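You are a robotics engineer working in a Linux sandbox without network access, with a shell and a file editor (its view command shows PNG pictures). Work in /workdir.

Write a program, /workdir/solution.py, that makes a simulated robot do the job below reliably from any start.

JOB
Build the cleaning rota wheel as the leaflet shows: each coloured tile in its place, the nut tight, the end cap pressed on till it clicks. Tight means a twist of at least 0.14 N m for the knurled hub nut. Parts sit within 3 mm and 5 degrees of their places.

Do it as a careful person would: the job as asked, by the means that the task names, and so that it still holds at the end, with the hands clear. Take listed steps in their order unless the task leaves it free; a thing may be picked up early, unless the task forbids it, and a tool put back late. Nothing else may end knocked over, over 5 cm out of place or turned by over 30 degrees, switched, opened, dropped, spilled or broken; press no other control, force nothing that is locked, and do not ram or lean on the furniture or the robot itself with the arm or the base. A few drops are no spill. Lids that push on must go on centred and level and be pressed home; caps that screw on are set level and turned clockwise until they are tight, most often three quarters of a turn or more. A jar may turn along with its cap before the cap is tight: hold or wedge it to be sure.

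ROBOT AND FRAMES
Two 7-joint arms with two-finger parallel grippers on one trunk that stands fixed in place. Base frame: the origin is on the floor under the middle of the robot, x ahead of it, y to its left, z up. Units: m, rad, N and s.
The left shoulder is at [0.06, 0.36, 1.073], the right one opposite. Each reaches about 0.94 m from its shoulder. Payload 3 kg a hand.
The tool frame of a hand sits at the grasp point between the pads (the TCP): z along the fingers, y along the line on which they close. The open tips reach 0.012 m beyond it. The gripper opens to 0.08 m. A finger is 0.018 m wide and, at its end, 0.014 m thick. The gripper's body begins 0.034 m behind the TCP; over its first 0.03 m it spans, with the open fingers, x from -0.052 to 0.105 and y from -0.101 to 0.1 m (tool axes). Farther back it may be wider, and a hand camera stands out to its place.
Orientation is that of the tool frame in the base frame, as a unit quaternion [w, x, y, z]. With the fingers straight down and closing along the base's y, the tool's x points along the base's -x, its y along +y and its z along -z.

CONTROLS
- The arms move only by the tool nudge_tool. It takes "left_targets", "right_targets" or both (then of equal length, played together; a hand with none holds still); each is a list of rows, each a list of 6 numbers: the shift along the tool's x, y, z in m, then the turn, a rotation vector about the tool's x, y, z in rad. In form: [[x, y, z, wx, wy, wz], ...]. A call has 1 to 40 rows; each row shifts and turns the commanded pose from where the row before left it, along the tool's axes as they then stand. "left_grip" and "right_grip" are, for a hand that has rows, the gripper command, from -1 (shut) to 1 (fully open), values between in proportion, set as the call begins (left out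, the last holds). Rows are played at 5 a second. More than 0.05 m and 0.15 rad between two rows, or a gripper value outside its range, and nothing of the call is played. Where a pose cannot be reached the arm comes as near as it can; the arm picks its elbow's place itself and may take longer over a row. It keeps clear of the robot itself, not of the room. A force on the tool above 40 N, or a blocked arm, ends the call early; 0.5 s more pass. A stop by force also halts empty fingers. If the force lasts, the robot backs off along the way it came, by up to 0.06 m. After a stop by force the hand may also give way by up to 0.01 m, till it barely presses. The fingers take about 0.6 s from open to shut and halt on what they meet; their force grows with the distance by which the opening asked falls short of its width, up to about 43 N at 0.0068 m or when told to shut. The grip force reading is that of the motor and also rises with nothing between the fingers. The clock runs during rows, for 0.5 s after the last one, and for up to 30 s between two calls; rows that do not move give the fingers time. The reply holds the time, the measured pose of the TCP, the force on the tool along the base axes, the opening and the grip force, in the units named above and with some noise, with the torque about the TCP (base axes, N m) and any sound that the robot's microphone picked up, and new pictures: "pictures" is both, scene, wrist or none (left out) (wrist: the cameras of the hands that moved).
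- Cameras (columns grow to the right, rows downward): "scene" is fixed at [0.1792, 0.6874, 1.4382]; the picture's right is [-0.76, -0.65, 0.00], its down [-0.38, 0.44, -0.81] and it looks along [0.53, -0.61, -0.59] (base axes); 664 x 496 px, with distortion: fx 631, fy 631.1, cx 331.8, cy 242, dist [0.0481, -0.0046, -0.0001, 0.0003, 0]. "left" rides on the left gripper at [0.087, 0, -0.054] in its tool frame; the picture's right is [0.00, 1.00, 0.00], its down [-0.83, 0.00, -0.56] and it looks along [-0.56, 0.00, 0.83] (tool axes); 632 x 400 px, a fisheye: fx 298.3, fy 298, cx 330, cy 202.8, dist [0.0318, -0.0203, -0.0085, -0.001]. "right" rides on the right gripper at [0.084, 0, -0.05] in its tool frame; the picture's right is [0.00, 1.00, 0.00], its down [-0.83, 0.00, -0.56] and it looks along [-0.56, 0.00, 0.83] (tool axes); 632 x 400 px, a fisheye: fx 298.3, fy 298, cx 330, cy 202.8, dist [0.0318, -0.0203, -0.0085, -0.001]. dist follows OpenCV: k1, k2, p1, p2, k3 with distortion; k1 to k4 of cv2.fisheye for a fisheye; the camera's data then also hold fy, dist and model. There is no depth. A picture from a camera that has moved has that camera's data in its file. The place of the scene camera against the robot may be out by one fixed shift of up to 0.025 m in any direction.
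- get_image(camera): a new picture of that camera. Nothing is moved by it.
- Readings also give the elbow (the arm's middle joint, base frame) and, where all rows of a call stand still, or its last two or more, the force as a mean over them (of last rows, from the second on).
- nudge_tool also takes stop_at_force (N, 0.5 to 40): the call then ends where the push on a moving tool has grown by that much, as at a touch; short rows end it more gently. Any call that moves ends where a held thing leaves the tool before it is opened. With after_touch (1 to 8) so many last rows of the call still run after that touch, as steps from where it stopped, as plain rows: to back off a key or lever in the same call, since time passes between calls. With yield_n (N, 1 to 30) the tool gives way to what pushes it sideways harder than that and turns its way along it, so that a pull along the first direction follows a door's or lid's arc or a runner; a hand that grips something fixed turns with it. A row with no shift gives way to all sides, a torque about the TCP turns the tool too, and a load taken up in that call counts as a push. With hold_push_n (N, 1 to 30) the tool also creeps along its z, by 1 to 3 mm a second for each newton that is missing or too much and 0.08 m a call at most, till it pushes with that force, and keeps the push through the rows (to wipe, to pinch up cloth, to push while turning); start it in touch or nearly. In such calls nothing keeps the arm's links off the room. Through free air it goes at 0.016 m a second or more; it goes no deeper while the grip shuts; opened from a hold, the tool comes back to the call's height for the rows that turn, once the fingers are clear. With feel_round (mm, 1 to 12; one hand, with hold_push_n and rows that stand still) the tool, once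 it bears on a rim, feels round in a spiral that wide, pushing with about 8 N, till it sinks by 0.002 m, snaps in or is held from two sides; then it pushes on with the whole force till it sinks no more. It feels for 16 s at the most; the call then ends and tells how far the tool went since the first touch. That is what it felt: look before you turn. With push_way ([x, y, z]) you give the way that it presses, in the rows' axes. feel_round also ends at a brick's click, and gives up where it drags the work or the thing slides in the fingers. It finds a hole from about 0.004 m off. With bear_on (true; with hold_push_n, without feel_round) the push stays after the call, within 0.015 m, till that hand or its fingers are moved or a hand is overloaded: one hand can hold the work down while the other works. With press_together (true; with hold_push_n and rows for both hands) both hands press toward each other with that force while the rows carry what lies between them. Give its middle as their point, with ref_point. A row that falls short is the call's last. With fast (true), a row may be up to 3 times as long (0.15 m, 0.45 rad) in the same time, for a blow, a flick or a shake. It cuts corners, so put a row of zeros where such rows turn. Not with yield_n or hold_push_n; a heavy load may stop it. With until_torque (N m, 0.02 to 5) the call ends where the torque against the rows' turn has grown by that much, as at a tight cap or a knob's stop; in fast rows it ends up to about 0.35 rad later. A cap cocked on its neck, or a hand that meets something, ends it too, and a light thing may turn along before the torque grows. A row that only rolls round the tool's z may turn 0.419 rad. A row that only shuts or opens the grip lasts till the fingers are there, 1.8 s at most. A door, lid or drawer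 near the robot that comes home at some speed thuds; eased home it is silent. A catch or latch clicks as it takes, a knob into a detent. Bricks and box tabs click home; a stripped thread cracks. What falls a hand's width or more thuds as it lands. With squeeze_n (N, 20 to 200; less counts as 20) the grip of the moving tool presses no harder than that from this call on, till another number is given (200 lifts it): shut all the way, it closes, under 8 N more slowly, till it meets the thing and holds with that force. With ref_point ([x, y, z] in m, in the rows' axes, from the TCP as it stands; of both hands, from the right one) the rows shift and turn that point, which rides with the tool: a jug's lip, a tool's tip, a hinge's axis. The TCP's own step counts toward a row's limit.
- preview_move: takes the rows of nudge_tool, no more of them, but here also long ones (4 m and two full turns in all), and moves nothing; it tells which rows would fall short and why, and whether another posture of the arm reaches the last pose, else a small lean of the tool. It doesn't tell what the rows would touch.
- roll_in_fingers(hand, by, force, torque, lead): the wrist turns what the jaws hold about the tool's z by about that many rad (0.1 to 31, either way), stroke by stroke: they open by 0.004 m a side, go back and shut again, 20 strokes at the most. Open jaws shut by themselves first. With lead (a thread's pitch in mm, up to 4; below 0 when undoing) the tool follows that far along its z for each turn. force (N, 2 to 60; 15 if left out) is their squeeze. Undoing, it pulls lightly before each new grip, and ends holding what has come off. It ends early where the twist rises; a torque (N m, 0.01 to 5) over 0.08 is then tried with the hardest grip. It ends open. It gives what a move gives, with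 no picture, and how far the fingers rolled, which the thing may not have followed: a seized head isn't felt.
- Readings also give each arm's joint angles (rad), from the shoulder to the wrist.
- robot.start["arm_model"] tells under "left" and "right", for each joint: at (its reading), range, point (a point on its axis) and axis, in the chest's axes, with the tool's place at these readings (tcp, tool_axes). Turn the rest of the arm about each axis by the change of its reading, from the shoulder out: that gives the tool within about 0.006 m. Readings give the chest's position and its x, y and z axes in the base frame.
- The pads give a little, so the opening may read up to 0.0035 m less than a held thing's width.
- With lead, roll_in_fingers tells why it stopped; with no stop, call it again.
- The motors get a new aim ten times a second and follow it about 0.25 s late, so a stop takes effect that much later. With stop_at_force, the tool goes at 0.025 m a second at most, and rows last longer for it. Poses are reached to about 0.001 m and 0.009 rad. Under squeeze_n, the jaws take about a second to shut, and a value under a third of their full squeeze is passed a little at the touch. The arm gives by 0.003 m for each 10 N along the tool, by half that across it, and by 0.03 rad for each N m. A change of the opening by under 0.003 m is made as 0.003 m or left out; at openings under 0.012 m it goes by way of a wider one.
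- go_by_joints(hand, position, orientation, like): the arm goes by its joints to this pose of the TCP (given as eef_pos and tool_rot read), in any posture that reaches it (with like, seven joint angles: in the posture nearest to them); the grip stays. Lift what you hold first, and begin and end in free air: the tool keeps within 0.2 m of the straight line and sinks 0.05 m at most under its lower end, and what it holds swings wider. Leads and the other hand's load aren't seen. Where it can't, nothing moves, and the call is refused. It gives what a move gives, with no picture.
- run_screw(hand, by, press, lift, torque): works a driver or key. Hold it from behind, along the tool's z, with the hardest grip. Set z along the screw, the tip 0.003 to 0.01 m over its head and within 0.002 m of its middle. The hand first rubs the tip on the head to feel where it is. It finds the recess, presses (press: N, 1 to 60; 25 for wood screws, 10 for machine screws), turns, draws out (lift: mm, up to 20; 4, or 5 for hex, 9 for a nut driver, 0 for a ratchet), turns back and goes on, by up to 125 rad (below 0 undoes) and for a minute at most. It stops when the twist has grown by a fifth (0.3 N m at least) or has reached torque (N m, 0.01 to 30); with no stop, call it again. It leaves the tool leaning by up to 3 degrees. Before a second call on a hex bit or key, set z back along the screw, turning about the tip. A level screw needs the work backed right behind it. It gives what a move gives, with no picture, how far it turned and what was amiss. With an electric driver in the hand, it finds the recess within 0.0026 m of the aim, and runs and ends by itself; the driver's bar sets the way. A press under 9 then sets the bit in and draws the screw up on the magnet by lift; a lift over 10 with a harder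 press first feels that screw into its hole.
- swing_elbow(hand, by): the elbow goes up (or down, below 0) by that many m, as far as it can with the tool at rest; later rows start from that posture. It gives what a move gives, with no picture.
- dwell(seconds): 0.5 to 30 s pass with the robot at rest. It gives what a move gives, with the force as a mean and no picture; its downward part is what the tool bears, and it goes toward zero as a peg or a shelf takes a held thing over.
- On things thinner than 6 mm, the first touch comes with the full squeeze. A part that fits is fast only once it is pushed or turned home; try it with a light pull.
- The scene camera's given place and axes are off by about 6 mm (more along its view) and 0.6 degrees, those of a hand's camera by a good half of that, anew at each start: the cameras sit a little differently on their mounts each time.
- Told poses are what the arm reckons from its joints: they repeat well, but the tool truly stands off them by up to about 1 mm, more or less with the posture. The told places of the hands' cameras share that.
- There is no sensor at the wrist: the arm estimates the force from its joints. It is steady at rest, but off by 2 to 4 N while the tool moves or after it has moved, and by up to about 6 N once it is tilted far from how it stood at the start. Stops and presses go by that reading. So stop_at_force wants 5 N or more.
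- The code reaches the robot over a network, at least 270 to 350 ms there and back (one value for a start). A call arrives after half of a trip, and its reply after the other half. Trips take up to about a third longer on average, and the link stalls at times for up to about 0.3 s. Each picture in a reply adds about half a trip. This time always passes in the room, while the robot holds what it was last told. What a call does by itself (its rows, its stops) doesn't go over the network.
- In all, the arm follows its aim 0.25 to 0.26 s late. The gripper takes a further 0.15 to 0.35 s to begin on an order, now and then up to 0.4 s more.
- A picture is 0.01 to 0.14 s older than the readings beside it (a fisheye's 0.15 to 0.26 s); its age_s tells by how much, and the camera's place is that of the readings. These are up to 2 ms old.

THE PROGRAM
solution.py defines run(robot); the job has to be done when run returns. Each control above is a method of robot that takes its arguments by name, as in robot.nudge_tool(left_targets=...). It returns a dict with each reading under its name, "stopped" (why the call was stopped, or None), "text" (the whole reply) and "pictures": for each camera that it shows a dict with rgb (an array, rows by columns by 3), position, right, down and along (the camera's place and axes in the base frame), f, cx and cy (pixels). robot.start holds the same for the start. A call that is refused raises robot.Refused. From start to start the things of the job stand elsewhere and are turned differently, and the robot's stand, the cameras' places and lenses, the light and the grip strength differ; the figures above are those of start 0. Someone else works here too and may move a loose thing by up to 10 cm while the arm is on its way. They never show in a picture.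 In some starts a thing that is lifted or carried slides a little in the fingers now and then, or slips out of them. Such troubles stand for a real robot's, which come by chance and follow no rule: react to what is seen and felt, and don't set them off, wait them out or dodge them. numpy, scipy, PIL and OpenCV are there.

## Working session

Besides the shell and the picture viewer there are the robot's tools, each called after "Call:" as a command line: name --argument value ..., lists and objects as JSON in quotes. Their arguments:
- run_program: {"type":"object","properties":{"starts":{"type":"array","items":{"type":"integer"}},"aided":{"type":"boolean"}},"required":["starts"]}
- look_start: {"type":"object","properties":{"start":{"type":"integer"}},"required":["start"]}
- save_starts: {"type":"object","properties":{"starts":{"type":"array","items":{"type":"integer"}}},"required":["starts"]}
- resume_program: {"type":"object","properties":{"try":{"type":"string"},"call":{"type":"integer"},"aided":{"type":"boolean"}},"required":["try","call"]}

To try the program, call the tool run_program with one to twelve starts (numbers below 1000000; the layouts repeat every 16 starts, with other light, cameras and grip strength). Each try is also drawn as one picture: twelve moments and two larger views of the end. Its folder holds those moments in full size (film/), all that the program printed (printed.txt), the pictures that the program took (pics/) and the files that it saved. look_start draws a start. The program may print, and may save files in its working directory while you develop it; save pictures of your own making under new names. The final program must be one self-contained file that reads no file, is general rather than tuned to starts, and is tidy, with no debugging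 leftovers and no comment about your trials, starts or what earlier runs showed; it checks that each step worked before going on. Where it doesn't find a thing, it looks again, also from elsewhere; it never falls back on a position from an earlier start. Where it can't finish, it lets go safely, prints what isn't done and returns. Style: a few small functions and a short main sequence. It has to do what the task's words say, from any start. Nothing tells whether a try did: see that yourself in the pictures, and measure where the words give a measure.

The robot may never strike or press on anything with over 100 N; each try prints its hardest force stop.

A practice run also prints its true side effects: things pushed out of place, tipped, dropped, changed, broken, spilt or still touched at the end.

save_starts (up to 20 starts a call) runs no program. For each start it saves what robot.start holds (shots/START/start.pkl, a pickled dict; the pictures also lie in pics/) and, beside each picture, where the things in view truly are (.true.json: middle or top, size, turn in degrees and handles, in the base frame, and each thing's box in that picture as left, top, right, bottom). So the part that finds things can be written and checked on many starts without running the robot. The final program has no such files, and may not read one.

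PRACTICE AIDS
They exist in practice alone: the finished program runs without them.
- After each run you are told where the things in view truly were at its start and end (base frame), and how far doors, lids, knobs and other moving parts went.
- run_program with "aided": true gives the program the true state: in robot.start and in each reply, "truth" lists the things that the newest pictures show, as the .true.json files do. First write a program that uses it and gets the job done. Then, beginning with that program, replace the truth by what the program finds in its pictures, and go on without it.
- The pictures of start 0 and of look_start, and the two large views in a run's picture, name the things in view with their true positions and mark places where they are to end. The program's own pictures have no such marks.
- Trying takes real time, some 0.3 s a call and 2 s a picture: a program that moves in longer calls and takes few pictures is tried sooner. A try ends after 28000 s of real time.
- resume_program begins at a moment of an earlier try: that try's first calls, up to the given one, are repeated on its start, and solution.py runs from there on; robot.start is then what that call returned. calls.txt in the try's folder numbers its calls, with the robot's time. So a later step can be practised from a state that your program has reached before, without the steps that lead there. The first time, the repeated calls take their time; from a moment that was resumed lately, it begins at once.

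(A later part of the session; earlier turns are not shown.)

Call:
run_program --starts '[35,36,37,38,39,40,41,42,43,44,45,46]'

```text
start 35: the program ran to its end; ended at 936 s after 380 calls; force stops 0; side effects: none; picture: runs/028_start35/film.png
truly, at the start (base frame, m): rota base middle [0.7, 0.052, 0.79], turned -86.0 degrees; red chore tile middle [0.773, 0.289, 0.748], turned -83.0 degrees; yellow chore tile middle [0.598, 0.285, 0.748], turned -97.0 degrees; blue chore tile middle [0.693, -0.199, 0.748], turned -88.0 degrees; orange chore tile middle [0.772, -0.183, 0.748], turned -95.0 degrees; green chore tile middle [0.679, 0.269, 0.748], turned -95.0 degrees; purple chore tile middle [0.612, -0.18, 0.748], turned -97.0 degrees; spacer bush middle [0.877, -0.049, 0.749], turned -89.0 degrees; room number wheel middle [0.899, 0.344, 0.749], turned -94.0 degrees; week disc middle [0.845, -0.231, 0.746], turned -88.0 degrees; brass collar middle [0.882, 0.146, 0.745], turned -97.0 degrees; knurled hub nut middle [0.801, -0.336, 0.748], turned -75.0 degrees; end cap middle [0.664, -0.288, 0.748], turned -88.0 degrees
truly, at the end (base frame, m): rota base middle [0.697, 0.052, 0.79], turned -86.0 degrees; red chore tile middle [0.627, 0.047, 0.762], turned -86.0 degrees; yellow chore tile middle [0.673, -0.021, 0.762], turned -26.0 degrees; blue chore tile middle [0.755, -0.015, 0.762], turned 34.0 degrees; orange chore tile middle [0.791, 0.059, 0.762], turned 94.0 degrees; green chore tile middle [0.744, 0.128, 0.762], turned 154.0 degrees; purple chore tile middle [0.663, 0.121, 0.762], turned -145.0 degrees; room number wheel middle [0.709, 0.053, 0.781], turned -87.0 degrees; week disc middle [0.709, 0.053, 0.797],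 turned -87.0 degrees; brass collar middle [0.709, 0.053, 0.808], turned -103.0 degrees; knurled hub nut middle [0.709, 0.053, 0.822], turned -43.0 degrees; end cap middle [0.709, 0.053, 0.841], turned -97.0 degrees
the red tile slipped out on its way; looking again

start 36: the program ran to its end; ended at 941 s after 381 calls; force stops 0; side effects: none; picture: runs/028_start36/film.png
truly, at the start (base frame, m): rota base middle [0.736, 0.055, 0.79], turned -88.0 degrees; red chore tile middle [0.784, 0.307, 0.748], turned -87.0 degrees; yellow chore tile middle [0.602, 0.331, 0.748], turned -87.0 degrees; blue chore tile middle [0.696, -0.181, 0.748], turned -95.0 degrees; orange chore tile middle [0.77, -0.164, 0.748], turned -94.0 degrees; green chore tile middle [0.702, 0.305, 0.748], turned -71.0 degrees; purple chore tile middle [0.603, -0.19, 0.748], turned -75.0 degrees; spacer bush middle [0.832, -0.144, 0.749], turned -84.0 degrees; room number wheel middle [0.944, 0.291, 0.749], turned -91.0 degrees; week disc middle [0.861, -0.227, 0.746], turned -98.0 degrees; brass collar middle [0.847, 0.229, 0.745], turned -97.0 degrees; knurled hub nut middle [0.777, -0.303, 0.748], turned -91.0 degrees; end cap middle [0.622, -0.302, 0.748], turned -88.0 degrees
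truly, at the end (base frame, m): rota base middle [0.735, 0.056, 0.79], turned -88.0 degrees; red chore tile middle [0.664, 0.053, 0.762], turned -88.0 degrees; yellow chore tile middle [0.708, -0.017, 0.762], turned -28.0 degrees; blue chore tile middle [0.79, -0.014, 0.762], turned 32.0 degrees; orange chore tile middle [0.829, 0.059, 0.762], turned 92.0 degrees; green chore tile middle [0.785, 0.129, 0.762], turned 152.0 degrees; purple chore tile middle [0.702, 0.126, 0.762], turned -148.0 degrees; room number wheel middle [0.746, 0.056, 0.781], turned -88.0 degrees; week disc middle [0.746, 0.057, 0.797], turned -88.0 degrees; brass collar middle [0.747, 0.057, 0.808], turned -102.0 degrees; knurled hub nut middle [0.747, 0.056, 0.822], turned -85.0 degrees; end cap middle [0.747, 0.056, 0.841], turned -96.0 degrees

start 37: the program ran to its end; ended at 888 s after 361 calls; force stops 0; side effects: none; picture: runs/028_start37/film.png
truly, at the start (base frame, m): rota base middle [0.751, 0.044, 0.79], turned -86.0 degrees; red chore tile middle [0.758, 0.261, 0.748], turned -94.0 degrees; yellow chore tile middle [0.581, 0.291, 0.748], turned -72.0 degrees; blue chore tile middle [0.69, -0.178, 0.748], turned -88.0 degrees; orange chore tile middle [0.762, -0.184, 0.748], turned -96.0 degrees; green chore tile middle [0.679, 0.31, 0.748], turned -86.0 degrees; purple chore tile middle [0.573, -0.105, 0.748], turned -90.0 degrees; spacer bush middle [0.85, -0.173, 0.749], turned -58.0 degrees; room number wheel middle [0.899, 0.372, 0.749], turned -83.0 degrees; week disc middle [0.833, -0.291, 0.746], turned -86.0 degrees; brass collar middle [0.904, 0.221, 0.745], turned -107.0 degrees; knurled hub nut middle [0.74, -0.288, 0.748], turned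 -58.0 degrees; end cap middle [0.609, -0.29, 0.748], turned -108.0 degrees
truly, at the end (base frame, m): rota base middle [0.742, 0.045, 0.79], turned -86.0 degrees; red chore tile middle [0.672, 0.039, 0.762], turned -86.0 degrees; yellow chore tile middle [0.718, -0.029, 0.762], turned -26.0 degrees; blue chore tile middle [0.8, -0.023, 0.762], turned 34.0 degrees; orange chore tile middle [0.836, 0.052, 0.762], turned 94.0 degrees; green chore tile middle [0.79, 0.12, 0.762], turned 154.0 degrees; purple chore tile middle [0.708, 0.114, 0.762], turned -146.0 degrees; room number wheel middle [0.754, 0.046, 0.781], turned -87.0 degrees; week disc middle [0.754, 0.046, 0.797], turned -87.0 degrees; brass collar middle [0.754, 0.046, 0.808], turned -122.0 degrees; knurled hub nut middle [0.754, 0.046, 0.822], turned -68.0 degrees; end cap middle [0.754, 0.046, 0.841], turned -133.0 degrees

start 38: the program ran to its end; ended at 976 s after 393 calls; force stops 0; side effects: none; picture: runs/028_start38/film.png
truly, at the start (base frame, m): rota base middle [0.766, 0.052, 0.79], turned -90.0 degrees; red chore tile middle [0.764, 0.265, 0.748], turned -86.0 degrees; yellow chore tile middle [0.595, 0.328, 0.748], turned -92.0 degrees; blue chore tile middle [0.686, -0.194, 0.748], turned -98.0 degrees; orange chore tile middle [0.761, -0.194, 0.748], turned -84.0 degrees; green chore tile middle [0.682, 0.329, 0.748], turned -98.0 degrees; purple chore tile middle [0.573, -0.093, 0.748], turned -108.0 degrees; spacer bush middle [0.881, -0.123, 0.749], turned -112.0 degrees; room number wheel middle [0.939, 0.269, 0.749], turned -88.0 degrees; week disc middle [0.844, -0.23, 0.746], turned -112.0 degrees; brass collar middle [0.84, 0.227, 0.745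], turned -82.0 degrees; knurled hub nut middle [0.724, -0.334, 0.748], turned -64.0 degrees; end cap middle [0.603, -0.186, 0.748], turned -83.0 degrees
truly, at the end (base frame, m): rota base middle [0.74, 0.053, 0.79], turned -89.0 degrees; red chore tile middle [0.67, 0.051, 0.762], turned -89.0 degrees; yellow chore tile middle [0.712, -0.019, 0.762], turned -29.0 degrees; blue chore tile middle [0.794, -0.018, 0.762], turned 31.0 degrees; orange chore tile middle [0.835, 0.054, 0.762], turned 91.0 degrees; green chore tile middle [0.792, 0.125, 0.762], turned 151.0 degrees; purple chore tile middle [0.71, 0.124, 0.762], turned -149.0 degrees; room number wheel middle [0.753, 0.053, 0.781], turned -90.0 degrees; week disc middle [0.752, 0.053, 0.797], turned -90.0 degrees; brass collar middle [0.753, 0.053, 0.808], turned -88.0 degrees; knurled hub nut middle [0.752, 0.053, 0.822], turned -24.0 degrees; end cap middle [0.752, 0.053, 0.841], turned -86.0 degrees
the purple tile is not where it was; looking again

start 39: the program ran to its end; ended at 1078 s after 449 calls; force stops 0; side effects: none; picture: runs/028_start39/film.png
truly, at the start (base frame, m): rota base middle [0.711, 0.041, 0.79], turned -82.0 degrees; red chore tile middle [0.767, 0.328, 0.748], turned -69.0 degrees; yellow chore tile middle [0.592, 0.325, 0.748], turned -55.0 degrees; blue chore tile middle [0.688, -0.193, 0.748], turned -77.0 degrees; orange chore tile middle [0.785, -0.183, 0.748], turned -89.0 degrees; green chore tile middle [0.686, 0.305, 0.748], turned -90.0 degrees; purple chore tile middle [0.581, -0.201, 0.748], turned -98.0 degrees; spacer bush middle [0.861, -0.141, 0.749], turned -97.0 degrees; room number wheel middle [0.92, 0.379, 0.749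], turned -121.0 degrees; week disc middle [0.852, -0.23, 0.746], turned -90.0 degrees; brass collar middle [0.774, 0.234, 0.745], turned -63.0 degrees; knurled hub nut middle [0.746, -0.329, 0.748], turned -93.0 degrees; end cap middle [0.643, -0.3, 0.748], turned -79.0 degrees
truly, at the end (base frame, m): rota base middle [0.709, 0.04, 0.79], turned -82.0 degrees; red chore tile middle [0.64, 0.031, 0.762], turned -82.0 degrees; yellow chore tile middle [0.69, -0.034, 0.762], turned -22.0 degrees; blue chore tile middle [0.771, -0.023, 0.762], turned 38.0 degrees; orange chore tile middle [0.802, 0.053, 0.762], turned 98.0 degrees; green chore tile middle [0.752, 0.118, 0.762], turned 158.0 degrees; purple chore tile middle [0.671, 0.107, 0.762], turned -142.0 degrees; room number wheel middle [0.721, 0.042, 0.781], turned -142.0 degrees; week disc middle [0.721, 0.043, 0.797], turned -82.0 degrees; brass collar middle [0.721, 0.042, 0.808], turned -65.0 degrees; knurled hub nut middle [0.721, 0.042, 0.822], turned -87.0 degrees; end cap middle [0.721, 0.042, 0.841], turned -86.0 degrees
the fingers missed the blue tile; looking again

start 40: the program ran to its end; ended at 941 s after 386 calls; force stops 0; side effects: none; picture: runs/028_start40/film.png
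truly, at the start (base frame, m): rota base middle [0.76, 0.057, 0.79], turned -98.0 degrees; red chore tile middle [0.773, 0.282, 0.748], turned -97.0 degrees; yellow chore tile middle [0.586, 0.314, 0.748], turned -95.0 degrees; blue chore tile middle [0.676, -0.193, 0.748], turned -89.0 degrees; orange chore tile middle [0.744, -0.173, 0.748], turned -93.0 degrees; green chore tile middle [0.669, 0.298, 0.748], turned -92.0 degrees; purple chore tile middle [0.569, -0.182, 0.748], turned -80.0 degrees; spacer bush middle [0.824, -0.143, 0.749], turned -99.0 degrees; room number wheel middle [0.812, 0.425, 0.749], turned -90.0 degrees; week disc middle [0.828, -0.235, 0.746], turned -81.0 degrees; brass collar middle [0.856, 0.255, 0.745], turned -103.0 degrees; knurled hub nut middle [0.756, -0.311, 0.748], turned -102.0 degrees; end cap middle [0.706, -0.291, 0.748], turned -111.0 degrees
truly, at the end (base frame, m): rota base middle [0.738, 0.059, 0.79], turned -103.0 degrees; red chore tile middle [0.67, 0.074, 0.762], turned -103.0 degrees; yellow chore tile middle [0.694, -0.004, 0.762], turned -43.0 degrees; blue chore tile middle [0.773, -0.023, 0.762], turned 17.0 degrees; orange chore tile middle [0.83, 0.036, 0.762], turned 77.0 degrees; green chore tile middle [0.806, 0.116, 0.762], turned 137.0 degrees; purple chore tile middle [0.725, 0.135, 0.762], turned -163.0 degrees; room number wheel middle [0.75, 0.056, 0.781], turned -103.0 degrees; week disc middle [0.75, 0.056, 0.797], turned -108.0 degrees; brass collar middle [0.75, 0.056, 0.808], turned -110.0 degrees; knurled hub nut middle [0.75, 0.056, 0.822], turned -72.0 degrees; end cap middle [0.75, 0.056, 0.841], turned -117.0 degrees
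the orange tile slipped out on its way; looking again

start 41: the program ran to its end; ended at 912 s after 350 calls; force stops 0; side effects: none; picture: runs/028_start41/film.png
truly, at the start (base frame, m): rota base middle [0.682, 0.052, 0.79], turned -85.0 degrees; red chore tile middle [0.774, 0.302, 0.748], turned -101.0 degrees; yellow chore tile middle [0.573, 0.294, 0.748], turned -83.0 degrees; blue chore tile middle [0.692, -0.199, 0.748], turned -88.0 degrees; orange chore tile middle [0.771, -0.182, 0.748], turned -105.0 degrees; green chore tile middle [0.682, 0.318, 0.748], turned -77.0 degrees; purple chore tile middle [0.588, -0.215, 0.748], turned -92.0 degrees; spacer bush middle [0.856, -0.137, 0.749], turned -80.0 degrees; room number wheel middle [0.937, 0.36, 0.749], turned -58.0 degrees; week disc middle [0.857, -0.247, 0.746], turned -80.0 degrees; brass collar middle [0.855, 0.212, 0.745], turned -65.0 degrees; knurled hub nut middle [0.73, -0.341, 0.748], turned -93.0 degrees; end cap middle [0.637, -0.331, 0.748], turned -124.0 degrees
truly, at the end (base frame, m): rota base middle [0.681, 0.051, 0.79], turned -85.0 degrees; red chore tile middle [0.611, 0.044, 0.762], turned -85.0 degrees; yellow chore tile middle [0.658, -0.022, 0.762], turned -25.0 degrees; blue chore tile middle [0.739, -0.015, 0.762], turned 35.0 degrees; orange chore tile middle [0.774, 0.059, 0.762], turned 95.0 degrees; green chore tile middle [0.728, 0.126, 0.762], turned 155.0 degrees; purple chore tile middle [0.646, 0.119, 0.762], turned -145.0 degrees; room number wheel middle [0.693, 0.052, 0.781], turned -25.0 degrees; week disc middle [0.693, 0.051, 0.797], turned -86.0 degrees; brass collar middle [0.692, 0.052, 0.808], turned -67.0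 degrees; knurled hub nut middle [0.693, 0.052, 0.822], turned -49.0 degrees; end cap middle [0.693, 0.052, 0.841], turned -116.0 degrees

start 42: the program ran to its end; ended at 873 s after 348 calls; force stops 0; side effects: none; picture: runs/028_start42/film.png
truly, at the start (base frame, m): rota base middle [0.761, 0.054, 0.79], turned -101.0 degrees; red chore tile middle [0.757, 0.314, 0.748], turned -86.0 degrees; yellow chore tile middle [0.575, 0.273, 0.748], turned -91.0 degrees; blue chore tile middle [0.674, -0.198, 0.748], turned -90.0 degrees; orange chore tile middle [0.75, -0.191, 0.748], turned -98.0 degrees; green chore tile middle [0.664, 0.296, 0.748], turned -75.0 degrees; purple chore tile middle [0.573, -0.203, 0.748], turned -90.0 degrees; spacer bush middle [0.874, -0.184, 0.749], turned -123.0 degrees; room number wheel middle [0.903, 0.379, 0.749], turned -78.0 degrees; week disc middle [0.837, -0.271, 0.746], turned -95.0 degrees; brass collar middle [0.854, 0.253, 0.745], turned -93.0 degrees; knurled hub nut middle [0.745, -0.294, 0.748], turned -101.0 degrees; end cap middle [0.594, -0.32, 0.748], turned -94.0 degrees
truly, at the end (base frame, m): rota base middle [0.742, 0.056, 0.79], turned -109.0 degrees; red chore tile middle [0.676, 0.079, 0.762], turned -109.0 degrees; yellow chore tile middle [0.691, -0.001, 0.762], turned -49.0 degrees; blue chore tile middle [0.769, -0.029, 0.762], turned 11.0 degrees; orange chore tile middle [0.832, 0.026, 0.762], turned 71.0 degrees; green chore tile middle [0.815, 0.107, 0.762], turned 131.0 degrees; purple chore tile middle [0.738, 0.133, 0.762], turned -169.0 degrees; room number wheel middle [0.754, 0.052, 0.781], turned -109.0 degrees; week disc middle [0.754, 0.052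, 0.797], turned -109.0 degrees; brass collar middle [0.754, 0.052, 0.808], turned -96.0 degrees; knurled hub nut middle [0.754, 0.052, 0.822], turned -108.0 degrees; end cap middle [0.754, 0.052, 0.841], turned -89.0 degrees

start 43: the program ran to its end; ended at 1142 s after 457 calls; force stops 0; side effects: none; picture: runs/028_start43/film.png
truly, at the start (base frame, m): rota base middle [0.721, 0.054, 0.79], turned -100.0 degrees; red chore tile middle [0.763, 0.304, 0.748], turned -86.0 degrees; yellow chore tile middle [0.557, 0.3, 0.748], turned -100.0 degrees; blue chore tile middle [0.684, -0.203, 0.748], turned -76.0 degrees; orange chore tile middle [0.762, -0.188, 0.748], turned -93.0 degrees; green chore tile middle [0.648, 0.294, 0.748], turned -81.0 degrees; purple chore tile middle [0.557, -0.186, 0.748], turned -94.0 degrees; spacer bush middle [0.831, -0.185, 0.749], turned -87.0 degrees; room number wheel middle [0.888, 0.37, 0.749], turned -110.0 degrees; week disc middle [0.904, -0.252, 0.746], turned -122.0 degrees; brass collar middle [0.847, 0.244, 0.745], turned -78.0 degrees; knurled hub nut middle [0.792, -0.332, 0.748], turned -123.0 degrees; end cap middle [0.594, -0.273, 0.748], turned -112.0 degrees
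truly, at the end (base frame, m): rota base middle [0.719, 0.056, 0.79], turned -102.0 degrees; red chore tile middle [0.65, 0.07, 0.762], turned -102.0 degrees; yellow chore tile middle [0.676, -0.008, 0.762], turned -42.0 degrees; blue chore tile middle [0.755, -0.025, 0.762], turned 18.0 degrees; orange chore tile middle [0.811, 0.036, 0.762], turned 78.0 degrees; green chore tile middle [0.786, 0.115, 0.762], turned 138.0 degrees; purple chore tile middle [0.705, 0.132, 0.762], turned -162.0 degrees; room number wheel middle [0.731, 0.053, 0.781], turned -102.0 degrees; week disc middle [0.731, 0.053, 0.797], turned -103.0 degrees; brass collar middle [0.731, 0.053, 0.808], turned -80.0 degrees; knurled hub nut middle [0.731, 0.053, 0.822], turned -92.0 degrees; end cap middle [0.731, 0.053, 0.841], turned -137.0 degrees
the yellow tile slipped out on its way; looking again
the purple tile is not where it was; looking again

start 44: the program ran to its end; ended at 925 s after 352 calls; force stops 0; side effects: none; picture: runs/028_start44/film.png
truly, at the start (base frame, m): rota base middle [0.747, 0.05, 0.79], turned -90.0 degrees; red chore tile middle [0.76, 0.284, 0.748], turned -86.0 degrees; yellow chore tile middle [0.6, 0.301, 0.748], turned -94.0 degrees; blue chore tile middle [0.687, -0.2, 0.748], turned -102.0 degrees; orange chore tile middle [0.776, -0.167, 0.748], turned -93.0 degrees; green chore tile middle [0.679, 0.306, 0.748], turned -79.0 degrees; purple chore tile middle [0.562, -0.196, 0.748], turned -88.0 degrees; spacer bush middle [0.848, -0.151, 0.749], turned -74.0 degrees; room number wheel middle [0.887, 0.383, 0.749], turned -81.0 degrees; week disc middle [0.835, -0.282, 0.746], turned -114.0 degrees; brass collar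 middle [0.896, 0.217, 0.745], turned -59.0 degrees; knurled hub nut middle [0.758, -0.323, 0.748], turned -76.0 degrees; end cap middle [0.602, -0.327, 0.748], turned -69.0 degrees
truly, at the end (base frame, m): rota base middle [0.74, 0.049, 0.79], turned -87.0 degrees; red chore tile middle [0.67, 0.045, 0.762], turned -87.0 degrees; yellow chore tile middle [0.714, -0.024, 0.762], turned -27.0 degrees; blue chore tile middle [0.797, -0.02, 0.762], turned 33.0 degrees; orange chore tile middle [0.835, 0.054, 0.762], turned 93.0 degrees; green chore tile middle [0.789, 0.123, 0.762], turned 153.0 degrees; purple chore tile middle [0.708, 0.119, 0.762], turned -147.0 degrees; room number wheel middle [0.752, 0.05, 0.781], turned -87.0 degrees; week disc middle [0.752, 0.049, 0.797], turned -86.0 degrees; brass collar middle [0.752, 0.049, 0.808], turned -71.0 degrees; knurled hub nut middle [0.752, 0.05, 0.822], turned -69.0 degrees; end cap middle [0.752, 0.049, 0.842], turned -21.0 degrees

start 45: the program ran to its end; ended at 1503 s after 595 calls; force stops 0; side effects: none; picture: runs/028_start45/film.png
truly, at the start (base frame, m): rota base middle [0.69, 0.065, 0.79], turned -90.0 degrees; red chore tile middle [0.785, 0.296, 0.748], turned -96.0 degrees; yellow chore tile middle [0.559, 0.292, 0.748], turned -93.0 degrees; blue chore tile middle [0.696, -0.193, 0.748], turned -89.0 degrees; orange chore tile middle [0.78, -0.164, 0.748], turned -87.0 degrees; green chore tile middle [0.666, 0.325, 0.748], turned -91.0 degrees; purple chore tile middle [0.59, -0.203, 0.748], turned -107.0 degrees; spacer bush middle [0.857, -0.043, 0.749], turned -107.0 degrees; room number wheel middle [0.924, 0.359, 0.749], turned -73.0 degrees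; week disc middle [0.829, -0.282, 0.746], turned -107.0 degrees; brass collar middle [0.723, 0.284, 0.745], turned -104.0 degrees; knurled hub nut middle [0.714, -0.292, 0.748], turned -78.0 degrees; end cap middle [0.582, -0.301, 0.748], turned -115.0 degrees
truly, at the end (base frame, m): rota base middle [0.687, 0.064, 0.79], turned -88.0 degrees; red chore tile middle [0.616, 0.062, 0.762], turned -88.0 degrees; yellow chore tile middle [0.659, -0.008, 0.762], turned -28.0 degrees; blue chore tile middle [0.742, -0.006, 0.762], turned 32.0 degrees; orange chore tile middle [0.781, 0.067, 0.762], turned 92.0 degrees; green chore tile middle [0.738, 0.137, 0.762], turned 152.0 degrees; purple chore tile middle [0.656, 0.135, 0.762], turned -148.0 degrees; room number wheel middle [0.699, 0.065, 0.781], turned -89.0 degrees; week disc middle [0.699, 0.064, 0.797], turned -85.0 degrees; brass collar middle [0.699, 0.064, 0.808], turned -107.0 degrees; knurled hub nut middle [0.699, 0.064, 0.822], turned -83.0 degrees; end cap middle [0.699, 0.064, 0.841], turned -122.0 degrees
the blue tile slipped out on its way; looking again
the blue tile is not where it was; looking again
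the blue tile slipped out on its way; looking again
the spacer bush slipped out on its way; looking again

start 46: the program ran to its end; ended at 986 s after 388 calls; force stops 0; side effects: none; picture: runs/028_start46/film.png
truly, at the start (base frame, m): rota base middle [0.683, 0.066, 0.79], turned -88.0 degrees; red chore tile middle [0.765, 0.288, 0.748], turned -86.0 degrees; yellow chore tile middle [0.583, 0.316, 0.748], turned -104.0 degrees; blue chore tile middle [0.678, -0.164, 0.748], turned -94.0 degrees; orange chore tile middle [0.771, -0.175, 0.748], turned -90.0 degrees; green chore tile middle [0.678, 0.327, 0.748], turned -73.0 degrees; purple chore tile middle [0.589, -0.174, 0.748], turned -64.0 degrees; spacer bush middle [0.83, -0.172, 0.749], turned -96.0 degrees; room number wheel middle [0.88, 0.354, 0.749], turned -89.0 degrees; week disc middle [0.839, -0.26, 0.746], turned -91.0 degrees; brass collar middle [0.857, 0.209, 0.745], turned -103.0 degrees; knurled hub nut middle [0.732, -0.281, 0.748], turned -96.0 degrees; end cap middle [0.648, -0.296, 0.748], turned -124.0 degrees; leaflet middle [0.992, 0.045, 0.873], turned -89.0 degrees
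truly, at the end (base frame, m): rota base middle [0.682, 0.065, 0.79], turned -88.0 degrees; red chore tile middle [0.612, 0.062, 0.762], turned -88.0 degrees; yellow chore tile middle [0.656, -0.007, 0.762], turned -28.0 degrees; blue chore tile middle [0.738, -0.004, 0.762], turned 32.0 degrees; orange chore tile middle [0.776, 0.07, 0.762], turned 92.0 degrees; green chore tile middle [0.733, 0.139, 0.762], turned 152.0 degrees; purple chore tile middle [0.65, 0.136, 0.762], turned -148.0 degrees; room number wheel middle [0.694, 0.066, 0.781], turned -86.0 degrees; week disc middle [0.694, 0.066, 0.797], turned -88.0 degrees; brass collar middle [0.694, 0.066, 0.808], turned -115.0 degrees; knurled hub nut middle [0.694, 0.066, 0.822], turned -101.0 degrees; end cap middle [0.694, 0.066, 0.841], turned -130.0 degrees
the orange tile is not where it was; looking again
```

```bash
cd /workdir; ls; ls dev; wc -l dev/p*.py; cat dev/build.sh; ls runs | tail -40
```

```text
__pycache__
dev
pics
runs
shots
solution.py
start0
base.py
build.sh
cam.py
colours.py
drop.py
embed.py
fit.pkl
fitbase.py
flip.py
fv.py
hook.py
iktest.py
kin.py
main.py
old
p1_model.py
p2_vision.py
p3_arm.py
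p4_job.py
showfit.py
slip.py
study.py
sum.sh
t_drop.py
t_exact.py
t_fail.py
t_find.py
t_flip.py
t_free.py
t_geo.py
t_ink.py
t_ins.py
t_plan.py
t_print.py
t_rough.py
t_shape.py
t_share.py
t_sil.py
t_sim.py
t_turn.py
  291 dev/p1_model.py
  289 dev/p2_vision.py
  191 dev/p3_arm.py
  751 dev/p4_job.py
 1522 total
#!/bin/bash
cd /workdir
cat dev/p1_model.py dev/p2_vision.py dev/p3_arm.py dev/p4_job.py > dev/main.py
if [ "$1" = final ]; then cp dev/main.py solution.py; else cat dev/main.py dev/hook.py $@ > solution.py; fi
python3 -m py_compile solution.py
022_start18
022_start19
022_start20
022_start21
022_start22
023_start1
023_start2
023_start3
023_start4
024_start1
025_start5
025_start6
025_start7
025_start8
026_start1
026_start8
027_start23
027_start24
027_start25
027_start26
027_start27
027_start28
027_start29
027_start30
027_start31
027_start32
027_start33
027_start34
028_start35
028_start36
028_start37
028_start38
028_start39
028_start40
028_start41
028_start42
028_start43
028_start44
028_start45
028_start46
```

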